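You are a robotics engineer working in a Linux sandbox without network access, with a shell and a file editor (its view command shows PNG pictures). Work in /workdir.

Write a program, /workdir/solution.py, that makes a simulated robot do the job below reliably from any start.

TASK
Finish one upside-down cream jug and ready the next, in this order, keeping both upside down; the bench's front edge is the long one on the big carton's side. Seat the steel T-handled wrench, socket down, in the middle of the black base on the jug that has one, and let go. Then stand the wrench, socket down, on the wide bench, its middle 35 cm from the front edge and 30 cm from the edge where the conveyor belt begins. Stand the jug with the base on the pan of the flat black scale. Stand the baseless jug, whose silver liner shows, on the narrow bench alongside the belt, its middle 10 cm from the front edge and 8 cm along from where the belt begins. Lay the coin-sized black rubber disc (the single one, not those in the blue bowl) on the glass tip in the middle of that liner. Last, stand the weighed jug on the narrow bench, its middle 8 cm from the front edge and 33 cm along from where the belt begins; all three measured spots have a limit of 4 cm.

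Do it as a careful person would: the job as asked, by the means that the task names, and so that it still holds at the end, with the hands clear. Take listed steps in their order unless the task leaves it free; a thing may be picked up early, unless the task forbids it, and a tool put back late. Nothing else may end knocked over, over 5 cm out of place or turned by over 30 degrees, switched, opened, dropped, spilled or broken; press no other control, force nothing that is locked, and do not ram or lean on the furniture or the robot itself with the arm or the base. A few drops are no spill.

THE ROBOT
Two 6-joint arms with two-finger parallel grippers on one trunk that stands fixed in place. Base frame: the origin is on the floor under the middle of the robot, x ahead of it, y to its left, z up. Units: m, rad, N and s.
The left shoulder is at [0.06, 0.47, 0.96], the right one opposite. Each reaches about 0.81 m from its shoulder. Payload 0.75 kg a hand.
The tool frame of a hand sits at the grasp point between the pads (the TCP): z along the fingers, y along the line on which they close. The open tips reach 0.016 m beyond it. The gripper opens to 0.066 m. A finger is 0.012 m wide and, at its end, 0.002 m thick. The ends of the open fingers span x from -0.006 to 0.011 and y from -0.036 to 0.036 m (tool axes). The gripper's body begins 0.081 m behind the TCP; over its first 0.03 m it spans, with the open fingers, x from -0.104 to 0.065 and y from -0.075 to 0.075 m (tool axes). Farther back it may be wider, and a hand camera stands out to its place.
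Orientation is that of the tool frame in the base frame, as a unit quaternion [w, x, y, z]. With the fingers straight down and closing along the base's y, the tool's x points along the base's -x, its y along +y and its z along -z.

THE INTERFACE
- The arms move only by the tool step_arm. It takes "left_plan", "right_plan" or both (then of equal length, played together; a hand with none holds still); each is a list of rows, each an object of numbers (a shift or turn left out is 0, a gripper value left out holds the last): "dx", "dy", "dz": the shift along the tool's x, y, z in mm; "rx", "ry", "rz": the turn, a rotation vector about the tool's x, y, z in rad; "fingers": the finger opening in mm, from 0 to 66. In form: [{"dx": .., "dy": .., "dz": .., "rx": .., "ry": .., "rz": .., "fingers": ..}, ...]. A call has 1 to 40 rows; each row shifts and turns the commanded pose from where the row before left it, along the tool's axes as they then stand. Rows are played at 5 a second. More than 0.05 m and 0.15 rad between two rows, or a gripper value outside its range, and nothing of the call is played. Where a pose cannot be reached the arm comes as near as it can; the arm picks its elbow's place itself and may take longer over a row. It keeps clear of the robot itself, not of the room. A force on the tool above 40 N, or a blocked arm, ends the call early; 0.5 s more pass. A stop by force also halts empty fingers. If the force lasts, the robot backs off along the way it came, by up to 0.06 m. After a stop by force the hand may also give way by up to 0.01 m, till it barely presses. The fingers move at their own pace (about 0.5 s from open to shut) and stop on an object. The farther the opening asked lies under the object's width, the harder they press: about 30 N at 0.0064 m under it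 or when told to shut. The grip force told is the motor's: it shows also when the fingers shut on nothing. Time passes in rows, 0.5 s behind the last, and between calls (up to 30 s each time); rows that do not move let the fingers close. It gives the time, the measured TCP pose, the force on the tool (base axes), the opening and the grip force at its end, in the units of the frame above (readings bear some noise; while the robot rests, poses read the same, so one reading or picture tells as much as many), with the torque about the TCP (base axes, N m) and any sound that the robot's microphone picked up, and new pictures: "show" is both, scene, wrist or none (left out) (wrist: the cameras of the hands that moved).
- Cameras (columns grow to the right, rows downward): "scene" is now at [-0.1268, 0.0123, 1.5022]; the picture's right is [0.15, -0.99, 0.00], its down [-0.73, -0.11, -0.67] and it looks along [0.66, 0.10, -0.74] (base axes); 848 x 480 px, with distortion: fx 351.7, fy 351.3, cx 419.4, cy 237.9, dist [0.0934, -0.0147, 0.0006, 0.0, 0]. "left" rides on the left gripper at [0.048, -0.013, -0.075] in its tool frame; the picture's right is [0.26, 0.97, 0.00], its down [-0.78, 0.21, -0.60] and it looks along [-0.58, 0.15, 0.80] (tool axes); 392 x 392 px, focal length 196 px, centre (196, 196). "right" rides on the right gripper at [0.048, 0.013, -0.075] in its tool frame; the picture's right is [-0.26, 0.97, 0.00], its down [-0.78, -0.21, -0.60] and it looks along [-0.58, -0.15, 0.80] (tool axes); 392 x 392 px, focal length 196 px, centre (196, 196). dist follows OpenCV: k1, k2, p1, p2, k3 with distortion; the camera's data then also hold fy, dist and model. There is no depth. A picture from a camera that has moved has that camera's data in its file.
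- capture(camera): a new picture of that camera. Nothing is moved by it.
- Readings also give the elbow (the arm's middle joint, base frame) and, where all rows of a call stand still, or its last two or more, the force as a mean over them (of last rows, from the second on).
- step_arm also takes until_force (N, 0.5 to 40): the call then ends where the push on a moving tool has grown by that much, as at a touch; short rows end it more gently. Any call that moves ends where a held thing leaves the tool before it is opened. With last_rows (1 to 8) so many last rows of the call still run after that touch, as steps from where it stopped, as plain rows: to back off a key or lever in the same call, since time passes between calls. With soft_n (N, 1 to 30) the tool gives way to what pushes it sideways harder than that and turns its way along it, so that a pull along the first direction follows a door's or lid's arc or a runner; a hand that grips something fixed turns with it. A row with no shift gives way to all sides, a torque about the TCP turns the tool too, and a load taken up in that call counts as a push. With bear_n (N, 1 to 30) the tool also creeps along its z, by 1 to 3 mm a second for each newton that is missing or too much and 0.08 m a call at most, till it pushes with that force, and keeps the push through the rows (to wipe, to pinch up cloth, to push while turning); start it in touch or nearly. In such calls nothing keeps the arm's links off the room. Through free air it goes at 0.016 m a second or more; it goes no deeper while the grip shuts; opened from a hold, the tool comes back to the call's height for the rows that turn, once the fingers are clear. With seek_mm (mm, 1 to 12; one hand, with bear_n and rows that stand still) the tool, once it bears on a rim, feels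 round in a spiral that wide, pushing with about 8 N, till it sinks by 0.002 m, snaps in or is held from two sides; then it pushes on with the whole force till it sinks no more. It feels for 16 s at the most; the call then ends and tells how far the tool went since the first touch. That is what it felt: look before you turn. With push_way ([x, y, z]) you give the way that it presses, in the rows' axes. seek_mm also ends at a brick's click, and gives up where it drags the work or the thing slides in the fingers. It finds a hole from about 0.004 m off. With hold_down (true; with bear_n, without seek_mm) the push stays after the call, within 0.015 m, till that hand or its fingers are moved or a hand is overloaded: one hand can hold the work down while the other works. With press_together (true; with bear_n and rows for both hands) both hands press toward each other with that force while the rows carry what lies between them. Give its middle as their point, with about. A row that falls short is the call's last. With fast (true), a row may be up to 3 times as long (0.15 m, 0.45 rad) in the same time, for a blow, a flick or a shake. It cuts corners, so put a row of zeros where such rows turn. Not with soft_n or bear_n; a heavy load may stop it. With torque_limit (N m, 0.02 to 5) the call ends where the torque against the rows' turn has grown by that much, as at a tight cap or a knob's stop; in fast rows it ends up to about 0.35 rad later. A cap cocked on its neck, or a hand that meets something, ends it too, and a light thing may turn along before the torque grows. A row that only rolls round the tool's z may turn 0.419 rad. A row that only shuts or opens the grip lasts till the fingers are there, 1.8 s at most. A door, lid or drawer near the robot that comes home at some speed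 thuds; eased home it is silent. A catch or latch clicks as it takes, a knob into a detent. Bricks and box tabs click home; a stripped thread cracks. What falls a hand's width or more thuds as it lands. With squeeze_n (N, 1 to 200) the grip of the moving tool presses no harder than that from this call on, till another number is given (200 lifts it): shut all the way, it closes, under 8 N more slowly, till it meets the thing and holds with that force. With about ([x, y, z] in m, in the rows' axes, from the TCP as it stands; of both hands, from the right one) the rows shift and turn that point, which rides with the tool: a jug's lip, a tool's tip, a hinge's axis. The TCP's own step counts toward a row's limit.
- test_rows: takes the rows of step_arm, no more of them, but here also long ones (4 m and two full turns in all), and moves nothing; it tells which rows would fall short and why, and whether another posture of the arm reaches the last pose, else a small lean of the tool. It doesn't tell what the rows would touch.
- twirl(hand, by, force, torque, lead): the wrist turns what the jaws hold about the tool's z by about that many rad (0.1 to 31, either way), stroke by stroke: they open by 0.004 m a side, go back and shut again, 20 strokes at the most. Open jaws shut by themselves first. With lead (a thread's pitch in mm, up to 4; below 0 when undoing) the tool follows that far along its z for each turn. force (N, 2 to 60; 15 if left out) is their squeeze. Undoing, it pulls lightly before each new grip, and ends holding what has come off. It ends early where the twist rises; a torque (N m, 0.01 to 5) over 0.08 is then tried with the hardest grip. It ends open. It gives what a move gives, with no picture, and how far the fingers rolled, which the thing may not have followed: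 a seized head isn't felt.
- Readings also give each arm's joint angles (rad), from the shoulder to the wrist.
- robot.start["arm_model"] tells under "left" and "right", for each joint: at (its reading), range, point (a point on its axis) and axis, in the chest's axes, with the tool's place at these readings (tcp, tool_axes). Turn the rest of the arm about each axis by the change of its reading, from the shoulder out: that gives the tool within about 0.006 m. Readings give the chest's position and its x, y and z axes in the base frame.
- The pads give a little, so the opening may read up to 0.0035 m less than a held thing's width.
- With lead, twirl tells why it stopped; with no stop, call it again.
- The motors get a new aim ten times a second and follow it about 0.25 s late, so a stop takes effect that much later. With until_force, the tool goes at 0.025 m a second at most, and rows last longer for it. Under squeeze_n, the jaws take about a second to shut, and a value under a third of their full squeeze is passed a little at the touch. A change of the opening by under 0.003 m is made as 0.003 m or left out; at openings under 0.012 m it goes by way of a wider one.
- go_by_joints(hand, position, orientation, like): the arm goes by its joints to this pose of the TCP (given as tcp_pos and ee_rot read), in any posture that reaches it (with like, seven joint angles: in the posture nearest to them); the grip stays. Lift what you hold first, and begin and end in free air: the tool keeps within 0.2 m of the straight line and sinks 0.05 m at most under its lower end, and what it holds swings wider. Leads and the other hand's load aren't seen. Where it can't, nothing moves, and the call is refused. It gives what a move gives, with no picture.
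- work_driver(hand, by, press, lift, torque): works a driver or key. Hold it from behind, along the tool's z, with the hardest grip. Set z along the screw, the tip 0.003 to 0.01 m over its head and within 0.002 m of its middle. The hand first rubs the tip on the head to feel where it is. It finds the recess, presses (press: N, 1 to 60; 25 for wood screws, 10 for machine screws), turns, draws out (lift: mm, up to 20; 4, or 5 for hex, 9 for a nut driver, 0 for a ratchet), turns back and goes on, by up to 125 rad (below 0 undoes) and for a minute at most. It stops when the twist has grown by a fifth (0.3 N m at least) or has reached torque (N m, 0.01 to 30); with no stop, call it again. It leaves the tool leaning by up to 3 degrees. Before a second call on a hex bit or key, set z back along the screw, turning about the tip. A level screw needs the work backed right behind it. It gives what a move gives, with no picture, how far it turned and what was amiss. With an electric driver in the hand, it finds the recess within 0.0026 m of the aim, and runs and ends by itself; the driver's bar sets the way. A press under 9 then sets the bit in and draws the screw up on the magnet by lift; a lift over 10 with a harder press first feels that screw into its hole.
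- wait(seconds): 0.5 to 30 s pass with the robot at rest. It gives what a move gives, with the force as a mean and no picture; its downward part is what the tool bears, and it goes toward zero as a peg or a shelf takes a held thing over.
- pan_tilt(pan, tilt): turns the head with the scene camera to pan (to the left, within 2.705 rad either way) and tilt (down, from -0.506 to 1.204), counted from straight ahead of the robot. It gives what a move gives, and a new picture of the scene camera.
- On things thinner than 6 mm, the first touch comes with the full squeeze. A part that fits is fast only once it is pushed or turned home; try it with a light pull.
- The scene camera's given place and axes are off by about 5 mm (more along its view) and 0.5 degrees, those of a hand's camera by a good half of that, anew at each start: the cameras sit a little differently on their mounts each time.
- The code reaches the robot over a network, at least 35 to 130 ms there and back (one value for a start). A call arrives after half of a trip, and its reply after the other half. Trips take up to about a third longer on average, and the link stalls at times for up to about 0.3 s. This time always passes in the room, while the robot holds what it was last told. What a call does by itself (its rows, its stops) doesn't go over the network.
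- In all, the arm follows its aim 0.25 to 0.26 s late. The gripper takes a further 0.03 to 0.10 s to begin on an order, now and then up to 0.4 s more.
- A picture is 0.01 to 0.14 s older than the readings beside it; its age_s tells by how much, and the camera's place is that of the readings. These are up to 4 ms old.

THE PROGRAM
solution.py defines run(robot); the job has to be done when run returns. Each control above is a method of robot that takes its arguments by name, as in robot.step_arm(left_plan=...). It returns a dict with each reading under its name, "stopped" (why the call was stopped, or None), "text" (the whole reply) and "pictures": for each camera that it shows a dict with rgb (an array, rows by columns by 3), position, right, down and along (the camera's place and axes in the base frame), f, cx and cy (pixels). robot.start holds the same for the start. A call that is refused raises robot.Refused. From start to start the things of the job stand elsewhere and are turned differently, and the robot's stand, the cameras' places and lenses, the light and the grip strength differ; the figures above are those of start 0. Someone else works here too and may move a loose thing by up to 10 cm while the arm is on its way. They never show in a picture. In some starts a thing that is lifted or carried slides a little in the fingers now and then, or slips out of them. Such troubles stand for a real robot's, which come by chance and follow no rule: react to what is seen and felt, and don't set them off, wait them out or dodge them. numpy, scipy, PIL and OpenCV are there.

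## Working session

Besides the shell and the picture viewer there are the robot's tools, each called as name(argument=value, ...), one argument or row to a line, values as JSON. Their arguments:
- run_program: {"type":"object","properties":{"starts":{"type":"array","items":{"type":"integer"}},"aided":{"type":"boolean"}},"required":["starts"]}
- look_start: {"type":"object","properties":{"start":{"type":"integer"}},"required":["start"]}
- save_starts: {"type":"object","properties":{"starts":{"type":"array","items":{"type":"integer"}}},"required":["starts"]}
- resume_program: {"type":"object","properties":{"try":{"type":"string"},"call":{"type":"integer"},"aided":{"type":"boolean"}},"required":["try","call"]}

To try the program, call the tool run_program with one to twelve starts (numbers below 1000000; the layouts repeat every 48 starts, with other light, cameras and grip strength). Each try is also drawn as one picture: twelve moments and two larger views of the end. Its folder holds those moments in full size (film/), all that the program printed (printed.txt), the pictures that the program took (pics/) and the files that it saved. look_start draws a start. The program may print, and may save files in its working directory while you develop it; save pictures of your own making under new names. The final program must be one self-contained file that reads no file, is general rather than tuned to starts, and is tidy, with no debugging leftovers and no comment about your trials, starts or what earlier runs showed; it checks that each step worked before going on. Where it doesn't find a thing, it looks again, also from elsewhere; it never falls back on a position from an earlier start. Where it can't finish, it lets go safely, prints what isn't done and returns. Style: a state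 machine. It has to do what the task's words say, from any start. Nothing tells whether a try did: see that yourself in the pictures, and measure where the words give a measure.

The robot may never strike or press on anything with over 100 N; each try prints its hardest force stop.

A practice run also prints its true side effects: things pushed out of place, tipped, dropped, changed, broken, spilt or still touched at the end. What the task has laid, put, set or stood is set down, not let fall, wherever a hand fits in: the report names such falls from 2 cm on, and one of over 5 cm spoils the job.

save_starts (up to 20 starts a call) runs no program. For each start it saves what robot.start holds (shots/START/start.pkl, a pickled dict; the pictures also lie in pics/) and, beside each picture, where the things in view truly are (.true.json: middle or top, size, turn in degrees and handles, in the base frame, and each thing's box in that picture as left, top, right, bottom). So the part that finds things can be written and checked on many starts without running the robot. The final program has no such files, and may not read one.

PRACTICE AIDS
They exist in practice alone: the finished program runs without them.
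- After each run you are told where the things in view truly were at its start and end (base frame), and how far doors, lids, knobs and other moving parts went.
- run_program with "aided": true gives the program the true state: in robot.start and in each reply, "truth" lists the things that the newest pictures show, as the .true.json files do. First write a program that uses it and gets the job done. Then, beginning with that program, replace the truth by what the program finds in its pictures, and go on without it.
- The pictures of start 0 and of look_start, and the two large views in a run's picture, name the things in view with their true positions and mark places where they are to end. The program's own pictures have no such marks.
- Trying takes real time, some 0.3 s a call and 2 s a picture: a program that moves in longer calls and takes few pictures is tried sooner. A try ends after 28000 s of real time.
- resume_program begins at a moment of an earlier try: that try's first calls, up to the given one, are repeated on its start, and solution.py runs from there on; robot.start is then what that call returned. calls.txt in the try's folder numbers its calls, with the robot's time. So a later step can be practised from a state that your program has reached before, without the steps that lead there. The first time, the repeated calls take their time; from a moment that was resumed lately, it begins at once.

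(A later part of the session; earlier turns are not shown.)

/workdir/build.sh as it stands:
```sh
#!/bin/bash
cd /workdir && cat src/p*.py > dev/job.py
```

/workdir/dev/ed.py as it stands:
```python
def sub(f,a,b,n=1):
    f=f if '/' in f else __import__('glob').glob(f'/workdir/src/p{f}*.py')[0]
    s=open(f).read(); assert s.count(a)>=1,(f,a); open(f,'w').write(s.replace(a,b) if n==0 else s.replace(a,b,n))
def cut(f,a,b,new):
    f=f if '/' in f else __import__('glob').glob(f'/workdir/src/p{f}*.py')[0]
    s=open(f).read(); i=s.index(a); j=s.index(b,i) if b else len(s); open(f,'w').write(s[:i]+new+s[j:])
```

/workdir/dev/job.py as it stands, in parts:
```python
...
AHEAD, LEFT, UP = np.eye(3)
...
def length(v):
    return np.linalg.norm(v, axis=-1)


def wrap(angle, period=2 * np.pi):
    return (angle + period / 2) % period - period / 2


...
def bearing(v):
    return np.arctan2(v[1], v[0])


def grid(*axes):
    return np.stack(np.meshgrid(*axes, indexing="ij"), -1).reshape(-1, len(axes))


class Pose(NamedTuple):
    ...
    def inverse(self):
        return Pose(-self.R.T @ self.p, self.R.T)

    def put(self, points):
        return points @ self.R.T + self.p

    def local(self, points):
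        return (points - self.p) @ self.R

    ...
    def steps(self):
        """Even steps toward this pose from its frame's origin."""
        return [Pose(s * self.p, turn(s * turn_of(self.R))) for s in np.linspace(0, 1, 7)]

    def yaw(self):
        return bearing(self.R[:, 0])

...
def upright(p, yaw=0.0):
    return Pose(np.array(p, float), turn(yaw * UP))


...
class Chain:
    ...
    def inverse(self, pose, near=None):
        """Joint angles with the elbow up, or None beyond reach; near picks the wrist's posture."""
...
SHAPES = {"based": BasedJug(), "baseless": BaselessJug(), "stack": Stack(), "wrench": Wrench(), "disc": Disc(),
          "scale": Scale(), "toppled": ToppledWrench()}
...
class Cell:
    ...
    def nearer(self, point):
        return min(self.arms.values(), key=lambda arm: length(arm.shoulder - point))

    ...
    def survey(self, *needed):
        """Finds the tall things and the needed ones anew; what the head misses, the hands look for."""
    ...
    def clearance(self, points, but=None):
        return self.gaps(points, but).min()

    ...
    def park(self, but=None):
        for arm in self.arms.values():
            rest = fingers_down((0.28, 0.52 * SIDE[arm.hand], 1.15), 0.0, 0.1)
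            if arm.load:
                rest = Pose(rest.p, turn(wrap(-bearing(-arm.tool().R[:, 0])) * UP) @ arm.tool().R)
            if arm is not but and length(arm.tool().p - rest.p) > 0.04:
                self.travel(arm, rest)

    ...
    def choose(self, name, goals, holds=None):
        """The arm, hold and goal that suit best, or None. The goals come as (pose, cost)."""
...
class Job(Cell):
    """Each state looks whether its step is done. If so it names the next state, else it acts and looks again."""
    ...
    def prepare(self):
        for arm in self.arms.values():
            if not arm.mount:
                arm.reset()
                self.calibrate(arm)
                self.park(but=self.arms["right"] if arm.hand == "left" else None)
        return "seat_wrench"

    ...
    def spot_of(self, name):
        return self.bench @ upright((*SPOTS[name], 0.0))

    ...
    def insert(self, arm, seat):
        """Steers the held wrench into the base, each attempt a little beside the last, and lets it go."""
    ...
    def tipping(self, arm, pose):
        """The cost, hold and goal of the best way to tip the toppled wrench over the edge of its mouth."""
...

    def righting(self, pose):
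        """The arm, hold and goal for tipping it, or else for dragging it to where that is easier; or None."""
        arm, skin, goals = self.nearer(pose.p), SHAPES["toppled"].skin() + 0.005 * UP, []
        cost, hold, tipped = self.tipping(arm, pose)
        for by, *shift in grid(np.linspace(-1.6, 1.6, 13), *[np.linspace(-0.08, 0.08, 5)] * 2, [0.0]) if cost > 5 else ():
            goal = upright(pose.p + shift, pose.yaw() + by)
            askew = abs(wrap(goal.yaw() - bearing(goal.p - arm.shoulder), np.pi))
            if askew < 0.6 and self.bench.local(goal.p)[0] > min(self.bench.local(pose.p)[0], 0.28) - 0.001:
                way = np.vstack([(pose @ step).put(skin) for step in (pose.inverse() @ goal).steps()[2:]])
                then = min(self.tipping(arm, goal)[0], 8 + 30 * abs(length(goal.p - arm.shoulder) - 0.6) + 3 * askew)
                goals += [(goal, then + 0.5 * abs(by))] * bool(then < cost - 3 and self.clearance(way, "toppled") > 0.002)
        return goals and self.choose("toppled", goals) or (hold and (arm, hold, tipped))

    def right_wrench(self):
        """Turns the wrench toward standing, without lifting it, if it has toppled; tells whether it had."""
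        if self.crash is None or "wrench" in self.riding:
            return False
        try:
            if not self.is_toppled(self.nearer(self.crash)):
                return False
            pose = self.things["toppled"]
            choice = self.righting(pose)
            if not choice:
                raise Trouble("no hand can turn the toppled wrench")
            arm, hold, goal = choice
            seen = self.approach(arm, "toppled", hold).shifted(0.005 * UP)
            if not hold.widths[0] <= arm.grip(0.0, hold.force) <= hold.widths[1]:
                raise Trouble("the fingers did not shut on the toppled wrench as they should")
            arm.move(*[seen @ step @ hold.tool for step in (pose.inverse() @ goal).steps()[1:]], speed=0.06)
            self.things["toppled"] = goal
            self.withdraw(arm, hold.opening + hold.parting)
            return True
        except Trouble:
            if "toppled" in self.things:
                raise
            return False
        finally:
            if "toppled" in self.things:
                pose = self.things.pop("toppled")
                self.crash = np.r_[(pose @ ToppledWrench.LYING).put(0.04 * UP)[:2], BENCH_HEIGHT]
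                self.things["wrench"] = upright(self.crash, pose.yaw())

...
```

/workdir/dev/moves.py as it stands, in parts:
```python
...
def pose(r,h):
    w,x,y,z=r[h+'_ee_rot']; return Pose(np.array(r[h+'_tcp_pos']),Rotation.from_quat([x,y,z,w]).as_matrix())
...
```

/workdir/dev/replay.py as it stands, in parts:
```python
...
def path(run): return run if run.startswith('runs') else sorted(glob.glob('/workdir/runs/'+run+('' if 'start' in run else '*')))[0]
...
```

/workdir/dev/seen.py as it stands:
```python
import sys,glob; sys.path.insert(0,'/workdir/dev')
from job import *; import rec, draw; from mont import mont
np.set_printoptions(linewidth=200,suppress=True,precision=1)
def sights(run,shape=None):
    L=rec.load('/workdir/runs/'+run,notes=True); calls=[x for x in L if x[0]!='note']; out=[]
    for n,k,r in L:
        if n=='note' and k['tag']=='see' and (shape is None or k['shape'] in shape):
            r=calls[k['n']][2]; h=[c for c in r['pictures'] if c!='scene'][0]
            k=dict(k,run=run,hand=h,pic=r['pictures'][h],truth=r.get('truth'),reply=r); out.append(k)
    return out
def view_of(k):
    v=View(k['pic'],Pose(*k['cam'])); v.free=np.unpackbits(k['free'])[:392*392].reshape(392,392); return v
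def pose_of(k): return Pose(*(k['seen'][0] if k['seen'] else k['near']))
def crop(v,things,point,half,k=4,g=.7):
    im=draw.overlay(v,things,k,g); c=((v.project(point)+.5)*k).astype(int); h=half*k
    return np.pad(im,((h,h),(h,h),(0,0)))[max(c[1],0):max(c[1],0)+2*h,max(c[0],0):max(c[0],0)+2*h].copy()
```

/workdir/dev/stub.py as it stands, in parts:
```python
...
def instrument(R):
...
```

```bash
cd /workdir; sed -n 50,70p runs/054_start168/calls.txt | cut -c1-160; grep -v ' S \|by_joints\|fingers' runs/054_start168/out.txt | cut -c1-220 | sed -n 1,80p
```

```text
50 110.0 s step_arm
51 110.8 s step_arm
52 114.4 s step_arm
53 115.2 s step_arm
54 116.6 s step_arm
55 118.5 s step_arm
56 119.7 s step_arm
57 120.6 s step_arm
58 122.7 s step_arm
59 124.9 s step_arm
60 125.8 s step_arm
61 137.5 s step_arm
62 139.5 s step_arm
63 141.8 s step_arm
64 142.6 s go_by_joints
65 144.9 s step_arm
66 146.3 s go_by_joints
67 149.6 s step_arm
68 150.7 s pan_tilt
69 154.0 s pan_tilt
70 157.2 s pan_tilt
#0 prepare t=0.0 socket w [ 338. -288.  756.] y-136 t0 z0.72; based va [333. -98. 841.] y78 t0 z0.72; baseless [356. 131. 841.] y171 t0 z0.72; rubber t [ 330. -210.  724.] y-90 t0 z0.72
  #1-4 calibrate [ 53.1 -12.7 -81.3] cpu 0.2
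  #6-9 calibrate [ 48.3  13.7 -72.9] cpu 0.1
#10 seat_wrench t=20.3 socket w [ 338. -288.  756.] y-136 t0 z0.72; based va [333. -98. 841.] y78 t0 z0.72; baseless [356. 131. 841.] y171 t0 z0.72; rubber t [ 330. -210.  724.] y-90 t0 z0.72
  #10-10 is_seated False true [  10.2 -165.5 -244. ] t0 dyaw 11.0 cpu 0.0
  #11-11 choose right z [0.17, 0.18, -0.97] p [ 344.1 -289.3  781.9] q [ 30.1  15.3 134.2  13.5  17.2 -28.7] dyaw -12 q [53.9  7.3 88.5 -5.1 70.7 21. ] cpu 0.1
  #13 find H Wrench 0.78/166 [ 335.7 -285.2  717.4] yaw 45.2 tilt [ 1.  -0.8] d [-7.1  5.4 -2.5]
  #15 find H Wrench 0.75/255 [ 335.3 -293.3  718.5] yaw 44.2 tilt [-1.   2.3] d [ 4.9 -3.6  1.5]
  #11-20 take w 6.5 off [-4.2 -0.7 -1.5] skew [ 0.1  1.2 -0. ] held-nominal [-1.1  0.1  0.3] cpu 1.4
  #22 held H Wrench 0.77/147 [ 335.5 -293.9  749.3] yaw 44.4 tilt [-1.6  1.7] d [1.2 1.  2.5]
  #21-22 check_load w 6.5 socket w [ 336. -288.  785.] y-136 t0 z0.749 cpu 2.6
  #24 held H Wrench 0.76/146 [ 365.  -161.7 1011. ] yaw 33.3 tilt [ 0.3 -0.1] d [-0.6 -0.2  0.1]
  #24-24 check_load w 6.5 socket w [ 368. -159. 1048.] y-149 t3 z1.005 cpu 2.5
  #24 find H BasedJug 0.78/62 [ 303.2 -127.9  719.3] yaw 81.0 tilt [0.2 3.9] d [-7.5 -3.8  0.4]
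  #23-24 compare est [ 42.  -32.8  51.3] [-2.2 -3.3 -2.6] true [ 40.2 -36.5  48. ] t3 dyaw -2.0 cpu 7.2
  #26 held H Wrench 0.73/139 [ 326.9 -128.8  988.2] yaw 35.7 tilt [0.1 0. ] d [-0.  0. -0.]
  #26-26 check_load w 6.5 socket w [ 328. -126. 1025.] y-146 t1 z0.988 cpu 2.5
  #26 find H BasedJug 0.92/100 [ 332.2 -129.9  719. ] yaw 80.7 tilt [-0.7 -1.1] d [0.5 2.2 3.2]
  #25-26 compare est [-0.1 -2.3 25.3] [1.3 0.5 0. ] true [ 0.2 -3.5 25. ] t1 dyaw 1.0 cpu 2.6
  #28 held H Wrench 0.74/142 [ 325.9 -126.4  978.9] yaw 35.3 tilt [0.1 0.3] d [ 0.  -0.1 -0. ]
  #28-28 check_load w 6.5 socket w [ 327. -123. 1016.] y-146 t1 z0.979 cpu 2.5
  #28 find H BasedJug 0.91/103 [ 326.  -126.9  718.8] yaw 80.6 tilt [-0.2  0. ] d [ 0.3 -0.4 -0.2]
  #27-28 compare est [-0.3 -0.4 16.1] [ 0.4  0.1 -0.3] true [-0.8 -0.5 16. ] t1 dyaw 1.0 cpu 2.6
  #28-36 inch [  0.3   0.4 -14.1] lead [ 1.4 11.   3.  -1.3 -6.3  3.6] cpu 0.0
  #37 held H Wrench 0.77/149 [ 325.1 -126.7  964.7] yaw 35.4 tilt [-1.7  1.6] d [ 0.   0.1 -0.2]
  #37-37 check_load w 6.5 socket w [ 328. -122. 1002.] y-146 t1 z0.963 cpu 2.5
  #37 find H BasedJug 0.88/98 [ 326.1 -125.9  718.7] yaw 80.6 tilt [ 0. -0.] d [-0.1 -0.1 -0.1]
  #36-37 compare est [-1.  -0.7  2. ] [-0.5  2.3 -0.2] true [0.2 0.5 2. ] t1 dyaw 1.0 cpu 2.5
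  #37-40 touch_down True lag [ 0.9  0.9 -2. ] F [7.2, 8.9, 13.7] cpu 0.0
#44 seat_wrench t=94.4 socket w [ 329. -121. 1000.] y-147 t0 z0.964; based va [333. -98. 841.] y78 t0 z0.72; baseless [356. 131. 841.] y171 t0 z0.72; rubber t [ 330. -210.  724.] y-90 t0 z0.72
  #45 find H BasedJug 0.85/98 [ 325.3 -125.   719.1] yaw 80.6 tilt [ 0. -0.] d [-0.9  0.9  0.4]
  #45 rest H Wrench 0.76/250 [ 324.9 -124.7  962.9] yaw 36.3 tilt [-0.9  2.4] d [ 2.2  1.4 -0.3]
  #44-45 is_seated True true [1.2 1.5 0. ] t0 dyaw 0.0 cpu 1.1
#45 stand_wrench t=95.2 socket w [ 329. -121. 1000.] y-147 t0 z0.964; based va [333. -98. 841.] y78 t0 z0.72; baseless [356. 131. 841.] y171 t0 z0.72; rubber t [ 330. -210.  724.] y-90 t0 z0.72
  #47-47 choose left z [0.3, -0.93, -0.22] p [ 379.   -98.8 1028.5] q [ 56.   27.4  87.7 -53.7 -19.5 142.3] dyaw 60 q [  5.   48.4 114.2  -7.9 -60.2  96.3] cpu 0.2
  #51 find H WrenchedJug 0.68/232 [ 317.7 -133.8  738.6] yaw 78.0 tilt [-3.2  2. ] d [-5.9  3.4 18.2]
  #53 find H WrenchedJug 0.71/184 [ 322.9 -114.7  731.9] yaw 78.3 tilt [0.3 0.5] d [-3.   0.8  0.4]
  #47-58 take w 7.2 off [-6.9  7.6 12. ] skew [-2.5 -0.8  2.8] held-nominal [0.1 0.6 0.3] cpu 2.2
  #60 held H Wrench 0.66/109 [ 333.7 -123.6  998.5] yaw 35.0 tilt [ 3.2 -0.7] d [ 2.2 -3.  -1.3]
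  #59-60 check_load w 7.2 socket w [ 337. -130. 1025.] y-147 t1 z0.986 cpu 2.5
  #61 STOP stretch 0.386 the left arm was stopped: stopped in row 40 (left hand): the held thing left the tool; the commanded pose is now the measured one
Trouble while standing the wrench on the wide bench: the left arm was stopped: stopped in row 40 (left hand): the held thing left the tool; the commanded pose is now the measured one.
#61 let_go t=137.5 
#64 stand_wrench t=142.6 socket w [701. 373. 755.] y-47 t90 z0.718; based va [333. -98. 841.] y78 t0 z0.72; baseless [356. 131. 841.] y171 t0 z0.72; rubber t [ 330. -210.  724.] y-90 t0 z0.72
  #72 find H Wrench NONE near [ 470.  -257.   719.1] 
  #74 find H Wrench NONE near [448.2 -77.2 719.1] 
  #76 find H Wrench 0.69/65 [ 337.  -564.3  709.9] yaw 62.5 tilt [-2.9  0.7] d [-114.1 -124.    -9.3]
  #79 find H Wrench NONE near [495.1 151.8 731.9] 
  #81 find H Wrench NONE near [542.8 372.3 731.9] 
Trouble while standing the wrench on the wide bench: the wrench is not to be found.
#81 let_go t=184.6 
#81 stand_wrench t=184.6 socket w [701. 373. 755.] y-47 t90 z0.718; based va [333. -98. 841.] y78 t0 z0.72; baseless [356. 131. 841.] y171 t0 z0.72; rubber t [ 330. -210.  724.] y-90 t0 z0.72
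  #85 find H BasedJug 0.85/92 [ 324.  -118.4  720.5] yaw 79.6 tilt [1.1 0.1] d [-1.4  2.7  1.4]
  #85 rest H Wrench 0.27/71 [ 325.7 -125.   966.4] yaw 80.1 tilt [ -1.9 -14.6] d [-14.1   2.6   0.3]
  #91 find H Wrench NONE near [ 468.8 -256.8  720.1] 
  #93 find H Wrench NONE near [446.9 -77.1 720.1] 
  #95 find H Wrench 0.66/77 [ 337.8 -568.5  713.4] yaw -55.6 tilt [-1.8 -2.8] d [-115.7 -129.5   -6.7]
  #98 find H Wrench NONE near [495.1 151.8 731.9] 
  #100 find H Wrench NONE near [542.8 372.3 731.9] 
Trouble while standing the wrench on the wide bench: the wrench is not to be found.
#100 let_go t=241.8 
#100 stand_wrench t=241.8 socket w [701. 373. 755.] y-47 t90 z0.718; based va [333. -98. 841.] y78 t0 z0.72; baseless [356. 131. 841.] y171 t0 z0.72; rubber t [ 330. -210.  724.] y-90 t0 z0.72
  #104 find H BasedJug 0.84/97 [ 324.5 -125.1  722.2] yaw 79.3 tilt [-0.9  0.6] d [2.2 4.5 2.1]
  #104 rest H Wrench 0.27/84 [ 324.3 -122.3  967.9] yaw 63.2 tilt [ 8.8 11.3] d [  7.4 -12.6  -0.4]
  #110 find H Wrench NONE near [ 472.5 -250.1  722.3] 
  #112 find H Wrench NONE near [450.7 -70.3 722.3] 
  #114 find H Wrench NONE near [ 454.4 -430.3  722.3] 
  #117 find H Wrench NONE near [495.1 151.8 731.9] 
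  #119 find H Wrench NONE near [542.8 372.3 731.9] 
Trouble while standing the wrench on the wide bench: the wrench is not to be found.
#119 let_go t=299.8 
#119 stand_wrench t=299.8 socket w [701. 373. 755.] y-47 t90 z0.718; based va [333. -98. 841.] y78 t0 z0.72; baseless [356. 131. 841.] y171 t0 z0.72; rubber t [ 330. -210.  724.] y-90 t0 z0.72
  #123 find H BasedJug 0.85/97 [ 324.4 -135.6  719.4] yaw 81.0 tilt [-1.4  0.1] d [ -3.5 -11.6  -3. ]
  #123 rest H Wrench 0.28/98 [ 323.8 -131.1  969.8] yaw 79.4 tilt [-6.5 -7.7] d [-9.4  1.9  5.4]
  #129 find H Wrench NONE near [ 469.2 -258.3  719.5] 
  #131 find H Wrench NONE near [447.4 -78.5 719.5] 
  #133 find H Wrench NONE near [ 451.1 -438.5  719.5] 
  #136 find H Wrench NONE near [495.1 151.8 731.9] 
  #138 find H Wrench NONE near [542.8 372.3 731.9] 
Trouble while standing the wrench on the wide bench: the wrench is not to be found.
```

```bash
cd /workdir; PYTHONPATH=dev python3 - <<'E'
from ed import *
cut('6','    def righting(self, pose):','    def right_wrench(self):','''    def drag_goals(self, arm, pose, limit):
        """The poses to which the toppled wrench may be dragged, and from which it is tipped at less than this cost."""
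        skin, shifts = SHAPES["toppled"].skin() + 0.005 * UP, np.linspace(-0.08, 0.08, 5)
        least_inward = min(self.bench.local(pose.p)[0], 0.28) - 0.001
        for by, *shift in grid(np.linspace(-1.6, 1.6, 13), shifts, shifts, [0.0]):
            goal = upright(pose.p + shift, pose.yaw() + by)
            away = goal.p - arm.shoulder
            askew = abs(wrap(goal.yaw() - bearing(away), np.pi))
            if askew < 0.6 and self.bench.local(goal.p)[0] > least_inward:
                way = np.vstack([(pose @ step).put(skin) for step in (pose.inverse() @ goal).steps()[2:]])
                cost = min(self.tipping(arm, goal)[0], 8 + 30 * abs(length(away) - 0.6) + 3 * askew)
                if cost < limit and self.clearance(way, "toppled") > 0.002:
                    yield goal, cost + 0.5 * abs(by)

    def righting(self, pose):
        """The arm, hold and goal for tipping it, or else for dragging it to where that is easier; or None."""
        arm = self.nearer(pose.p)
        cost, hold, tipped = self.tipping(arm, pose)
        goals = cost > 5 and list(self.drag_goals(arm, pose, cost - 3))
        return goals and self.choose("toppled", goals) or (hold and (arm, hold, tipped))

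''')
E
./build.sh; awk 'length>120' dev/job.py
cat > dev/exp_top2.py <<'E'
import sys; sys.path.insert(0,'/workdir/dev')
import numpy as np, rec, job, stub, traceback
from job import *
def run(robot):
    sys.stdout=open('out.txt','w',buffering=1)
    import shutil; shutil.copy('/workdir/dev/job.py','job.py')
    R=rec.Rec(robot); stub.instrument(R); J=Job(R)
    try:
        J.park()
        J.prepare(); J.survey('based')
        J.things['wrench']=J.spot_of('wrench'); J.crash=J.spot_of('wrench').p; J.fallen.add('wrench')
        J.prepare=lambda:'stand_wrench'; J.weigh_jug=lambda:'done'; job.MOST_TRIES=7; J.give_up=lambda:None
        J.run()
    except Exception: traceback.print_exc(file=sys.stdout)
    sys.stdout=sys.__stdout__
    print(''.join(l for l in open('out.txt') if l[0] not in ' #')[-700:])
E
cp dev/exp_top2.py solution.py
```

```text
(no output)
```

resume_program(
  try="054_start168",
  call=64,
  aided=true,
)

```text
start 168: the program ran to its end; ended at 322 s after 82 calls; force stops 0; side effects: none; picture: runs/064_start168/film.png
truly, at the start (base frame, m): socket wrench middle [0.338, -0.288, 0.756], turned -136.0 degrees; jug base middle [0.328, -0.122, 0.96], turned 78.0 degrees; based vacuum jug middle [0.333, -0.098, 0.841], turned 78.0 degrees; kitchen scale pan top [0.5, -0.182, 0.738], turned 0.0 degrees; baseless vacuum jug middle [0.356, 0.131, 0.841], turned 171.0 degrees; rubber tip guard middle [0.33, -0.21, 0.724], turned -90.0 degrees; glass tip of the liner top [0.381, 0.127, 0.943], turned 51.0 degrees; jug base middle [0.409, -0.45, 0.896], turned -52.0 degrees; jug base middle [0.411, -0.45, 0.878], turned 80.0 degrees; jug base middle [0.411, -0.45, 0.86], turned -171.0 degrees; jug base middle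 [0.41, -0.45, 0.842], turned 35.0 degrees; jug lid middle [0.378, 0.127, 0.729], turned to 0.0 degrees (shut 0.0, open 70.0); jug base middle [0.411, -0.45, 0.824], turned 156.0 degrees; jug lid middle [0.329, -0.119, 0.729], turned to 0.0 degrees (shut 0.0, open 70.0); jug base middle [0.41, -0.45, 0.806], turned 62.0 degrees; jug base middle [0.41, -0.45, 0.788], turned -36.0 degrees
truly, at the end (base frame, m): socket wrench middle [0.608, 0.349, 0.756], turned 0.0 degrees; jug base middle [0.328, -0.122, 0.96], turned 78.0 degrees; end bench top [0.68, 0.8, 0.72], turned -90.0 degrees; based vacuum jug middle [0.333, -0.098, 0.841], turned 78.0 degrees; kitchen scale pan top [0.5, -0.182, 0.738], turned 0.0 degrees; baseless vacuum jug middle [0.356, 0.131, 0.841], turned 171.0 degrees; rubber tip guard middle [0.33, -0.21, 0.724], turned -90.0 degrees; glass tip of the liner top [0.381, 0.127, 0.943], turned 51.0 degrees; jug base middle [0.409, -0.45, 0.896], turned -52.0 degrees; jug base middle [0.411, -0.45, 0.878], turned 80.0 degrees; jug base middle [0.411, -0.45, 0.86], turned -171.0 degrees; jug base middle [0.41, -0.45, 0.842], turned 35.0 degrees; jug base middle [0.411, -0.45, 0.824], turned 156.0 degrees; jug base middle [0.41, -0.45, 0.806], turned 62.0 degrees; jug base middle [0.326, -0.571, 0.77], turned 108.0 degrees; jug base middle [0.41, -0.45, 0.788], turned -36.0 degrees
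truly, parts that move: jug lid turns from 0 (shut) to 70 (open) degrees: 0 at the start, 0 to 0 on the way, 0 at the end; jug lid turns from 0 (shut) to 70 (open) degrees: 0 at the start, 0 to 0 on the way, 0 at the end; jug lid turns from 0 (shut) to 70 (open) degrees: 0 at the start, 0 to 0 on the way, 0 at the end; kitchen scale tare button slides from 0 (shut) to 2 (open) mm: -0 at the start, -0 to -0 on the way, -0 at the end; mains switch turns from 0 (shut) to 90 (open) degrees: 90 at the start, 90 to 90 on the way, 90 at the end; start button slides from 0 (shut) to 4 (open) mm: -0 at the start, -0 to -0 on the way, -0 at the end; stop button slides from 0 (shut) to 4 (open) mm: -0 at the start, -0 to -0 on the way, -0 at the end
The job is done.
```

```bash
cd /workdir; grep -v ' S \|by_joints\|fingers' runs/064_start168/out.txt | cut -c1-200 | head -80; cat /tmp/tc.py | head -30; ls dev; sed -n 1,60p dev/rec.py
```

```text
#3 prepare t=149.8 socket w [701. 373. 755.] y-47 t90 z0.718; based va [333. -98. 841.] y78 t0 z0.72; baseless [356. 131. 841.] y171 t0 z0.72; rubber t [ 330. -210.  724.] y-90 t0 z0.72
  #4-7 calibrate [ 53.1 -12.7 -81.3] cpu 0.2
  #9-12 calibrate [ 48.3  13.8 -72.9] cpu 0.2
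#14 stand_wrench t=168.6 socket w [701. 373. 755.] y-47 t90 z0.718; based va [333. -98. 841.] y78 t0 z0.72; baseless [356. 131. 841.] y171 t0 z0.72; rubber t [ 330. -210.  724.] y-90 t0 z0.72
  #16 find H ToppledWrench 0.81/110 [686.4 338.4 723.2] yaw 134.6 tilt [ 0.5 -4.7] d [83.6 -7.   3.1]
  #16 find H Wrench NONE near [599.9 345.1 719.9] 
  #18 find H ToppledWrench 0.81/112 [682.8 346.6 725.8] yaw 135.3 tilt [-1.6 -4.3] d [-3.3  9.5  2.6]
  #18-18 choose left z [0.53, 0.17, -0.83] p [684.3 433.3 757.1] q [  7.8  53.   71.5 -31.5  27.5 -14.3] dyaw 61 q [ 12.2  43.6  89.5 -37.4  56.6  49.5] cpu 0.1
  #18-18 righting z [ 5.3  1.7 -8.3] -> [ 0.6  5.1 -8.6] goal [602.8 426.6 720. ] -164 socket w [701. 373. 755.] y-47 t90 z0.718 cpu 3.2
  #20 find H ToppledWrench 0.78/98 [674.2 343.2 718. ] yaw 133.4 tilt [-1.7 -0.1] d [-6.1 -3.4 -7.7]
  #22 find H ToppledWrench 0.76/94 [673.9 347.3 726.3] yaw 136.0 tilt [-1.7  0.4] d [0.  4.1 8.3]
  #26-27 grip 10.4 cpu 0.0
  #29-30 grip 56.2 cpu 0.0
#32 stand_wrench t=220.5 socket w [574. 465. 755.] y24 t90 z0.714; based va [333. -98. 841.] y78 t0 z0.72; baseless [356. 131. 841.] y171 t0 z0.72; rubber t [ 330. -210.  724.] y-90 t0 z0.72
  #34 find H ToppledWrench 0.70/109 [598.2 422.2 726.5] yaw -154.1 tilt [ 0.4 -4.3] d [  4.  -43.1   6.4]
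  #34 find H Wrench NONE near [591.5 465.  720. ] 
  #36 find H ToppledWrench 0.86/108 [597.6 426.  725.5] yaw -155.1 tilt [-0.4 -7.5] d [-2.5  4.4 -1.1]
  #36-36 righting z [ 4.9 -3.5 -8. ] -> [ 0.1  7.  -7.1] goal [597.6 426.  720. ] -162 socket w [574. 465. 755.] y24 t90 z0.714 cpu 0.0
  #38 find H ToppledWrench 0.76/126 [594.1 441.3 725.1] yaw -153.7 tilt [-5.7  0.5] d [ 1.4 18.5 -0.4]
  #40 find H ToppledWrench 0.81/135 [599.2 445.4 720.8] yaw -154.0 tilt [-3.9 -2.8] d [ 3.   3.  -4.2]
  #44-45 grip 7.6 cpu 0.0
  #47-48 grip 56.5 cpu 0.0
#50 stand_wrench t=263.8 socket w [593. 413. 756.] y14 t0 z0.72; based va [333. -98. 841.] y78 t0 z0.72; baseless [356. 131. 841.] y171 t0 z0.72; rubber t [ 330. -210.  724.] y-90 t0 z0.72
  #52 find H ToppledWrench NONE near [602.1 406.3 720. ] 
  #52 find H Wrench 0.89/158 [605.6 402.2 725.2] yaw 14.4 tilt [-2.5 -1.4] d [ 2.1 -1.4  5.1]
  #54-54 choose left z [0.33, 0.1, -0.94] p [589.8 410.3 782.3] q [  9.7  39.   89.2 -15.3  34.5  37.3] dyaw -15 q [14.9 42.3 82.8 -9.4 36.  22.8] cpu 0.1
  #56 find H Wrench 0.81/179 [596.  405.  722.2] yaw -164.1 tilt [-2.7 -1. ] d [ 8.6 -1.5  1.3]
  #58 find H Wrench 0.73/242 [592.3 414.7 722.3] yaw -164.2 tilt [-0.1 -0.1] d [-0.5  0.8  1. ]
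  #62-63 grip 7.2 cpu 0.0
  #54-63 take w 7.2 off [5.8 5.6 2.3] skew [-2.7  0.2  1. ] held-nominal [-0.7 -0.4  1.2] cpu 0.3
  #65 held H Wrench 0.60/126 [591.6 415.9 751.6] yaw -163.8 tilt [-0.2 -0.3] d [ 0.2 -0.6  1.1]
  #64-65 check_load w 7.2 socket w [592. 415. 785.] y15 t0 z0.748 cpu 2.3
  #67 held H Wrench 0.70/147 [605.2 350.1 763.5] yaw -178.6 tilt [ 0.2 -0.2] d [ 0.5  0.3 -1.2]
  #66-67 check_load w 7.2 socket w [605. 349. 797.] y0 t1 z0.76 cpu 2.4
  #69 held H Wrench 0.68/144 [605.5 350.6 742.5] yaw -178.9 tilt [0. 0.] d [-0.4  0.2 -0.4]
  #68-69 check_load w 7.2 socket w [605. 349. 776.] y0 t1 z0.738 cpu 2.4
  #70-76 touch_down True lag [-3.8 -0.5 -4.8] F [0.0, 0.3, 6.0] cpu 0.0
  #77-78 grip 30.2 cpu 0.0
#80 stand_wrench t=316.6 socket w [608. 349. 756.] y0 t0 z0.72; based va [333. -98. 841.] y78 t0 z0.72; baseless [356. 131. 841.] y171 t0 z0.72; rubber t [ 330. -210.  724.] y-90 t0 z0.72
The job is done.
import sys; sys.path.insert(0,'/workdir/dev')
from seen import *
import time
class Rb: start={}; Refused=Exception
L=rec.load('/workdir/runs/054_start168'); Rb.start=L[0][2]
J=Job(Rb)
for fx,by,wx,wy in ((.3,.05,.669,.36),(.25,.05,.70,.37),(.35,0,.72,.30)):
  J.bench=upright((fx,by,.72)); J.things={'baseless':upright((fx+.175,by+.09,.72),-.2),'based':upright((fx+.078,by-.172,.72),1.36)}
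  for yaw in np.radians([-28,62,107,152,242]):
    p=upright((wx,wy,.72),yaw); out=[]; t=time.time()
    for k in range(3):
        J.things['toppled']=p; c=J.righting(p)
        if not c: out.append('NONE'); break
        a,h,g=c; z=(p@h.tool).R[:,2]; z1=(g@h.tool).R[:,2]
        path=a.straight(a.solve(p@h.tool),[p@Pose(s*(p.inverse()@g).p,turn(s*turn_of((p.inverse()@g).R)))@h.tool for s in np.arange(1,7)/6],.06)
        up=abs(g.R[2,2])<.5; out.append("%.1f"%J.tipping(a,p)[0])
        out.append(f"{'UP' if up else 'drag %d %s'%(np.degrees(wrap(g.yaw()-p.yaw())),((g.p-p.p)[:2]*100).round())} z{z.round(1)}>{z1.round(1)} {'ok' if path else 'NOPATH'}")
        if up: break
        p=g
    print(wx,round(np.degrees(yaw)),' | '.join(out),f'{time.time()-t:.0f}s',flush=True)
__pycache__
arm.py
base.py
bundle.py
bundle2.py
cal1.py
cal2.py
check.py
data.py
dims.npy
draw.py
ed.py
ex.py
exp_disc.py
exp_drop.py
exp_early.py
exp_early2.py
exp_flip.py
exp_knob.py
exp_knob2.py
exp_loss.py
exp_nudge.py
exp_resume.py
exp_step.py
exp_top.py
exp_top2.py
fing.py
fing2.py
fing3.pkl
fing3.py
fl.py
fr.py
fric.py
fric2.py
gshape.py
hv.py
hyst.py
job.py
kp.py
lg.py
mo.py
mont.py
moves.py
mv.py
ov.py
pairs.py
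plan.py
rec.py
rect.py
replay.py
seen.py
show.py
state.pkl
state.py
state153.pkl
state165.pkl
stiff.py
stub.py
sum.sh
t_bench.py
t_bl.py
t_bl2.py
t_bl3.py
t_bl4.py
t_disc.py
t_disc2.py
t_disc3.py
t_disc4.py
t_disc5.py
t_disc6.py
t_held.py
t_hold.py
t_lay.py
t_lay2.py
t_lay3.py
t_lay4.py
t_lay5.py
t_lay6.py
t_mask.py
t_over.py
t_rect.py
t_scene.py
t_tip.py
t_yaw.py
vis.py
viz.py
import pickle, cv2, numpy as np, time, copy
def pack(r):
    r=dict(r); r.pop('text',None) if len(r.get('text',''))>3000 else None
    P={}
    for k,c in r.get('pictures',{}).items():
        c=dict(c); c['rgb']=cv2.imencode('.png',c['rgb'],[cv2.IMWRITE_PNG_COMPRESSION,1])[1]; P[k]=c
    r['pictures']=P
    return r
def unpack(r):
    for c in r.get('pictures',{}).values():
        if c['rgb'].ndim<3: c['rgb']=cv2.imdecode(c['rgb'],cv2.IMREAD_COLOR)
    return r
class Rec:
    def __init__(s,robot):
        s.robot=robot; s.start=robot.start; s.Refused=robot.Refused; s.f=open('log.pkl','wb'); s.n=0
        s.last=robot.start; s.truth=robot.start.get('truth')
        pickle.dump(('start',{},pack(robot.start)),s.f)
    def __getattr__(s,name):
        def call(**kw):
            try: r=getattr(s.robot,name)(**kw)
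            except s.Refused as e:
                s.note('refused',n=s.n,name=name,kw=kw,why=str(e)); print(f'  #{s.n} REFUSED {name} {e}'); raise
            s.n+=1; s.last=r
            if 'truth' in r: s.truth=r['truth']
            pickle.dump((name,kw,pack(r)),s.f); s.f.flush()
            return r
        return call
    def note(s,tag,**kw):
        pickle.dump(('note',dict(tag=tag,**kw),{}),s.f); s.f.flush()
def load(path,notes=False):
    import os
    if os.path.isdir(path): path+='/log.pkl'
    out=[]
    with open(path,'rb') as f:
        while True:
            try: n,k,r=pickle.load(f)
            except EOFError: break
            if n=='note' and not notes: continue
            out.append((n,k,unpack(r)))
    return out
def thing(truth,name,near=None):
    T=[t for t in truth if t['name']==name]
    if near is not None: T.sort(key=lambda t:np.linalg.norm(np.array(t.get('centre',t.get('top')))[:len(near)]-near))
    return T[0] if T else None
def restore(J,m,f='state'):
    S=pickle.load(open(f'/workdir/dev/{f}.pkl','rb'))
    def back(x): return getattr(m,x[0])(*[back(v) for v in x[1]]) if isinstance(x,tuple) and isinstance(x[0],str) else x
    for h,d in S['arms'].items():
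        for n,v in d.items(): setattr(J.arms[h],n,back(v))
    J.things={n:back(p) for n,p in S['things'].items()}; J.bench=back(S['bench'])
```

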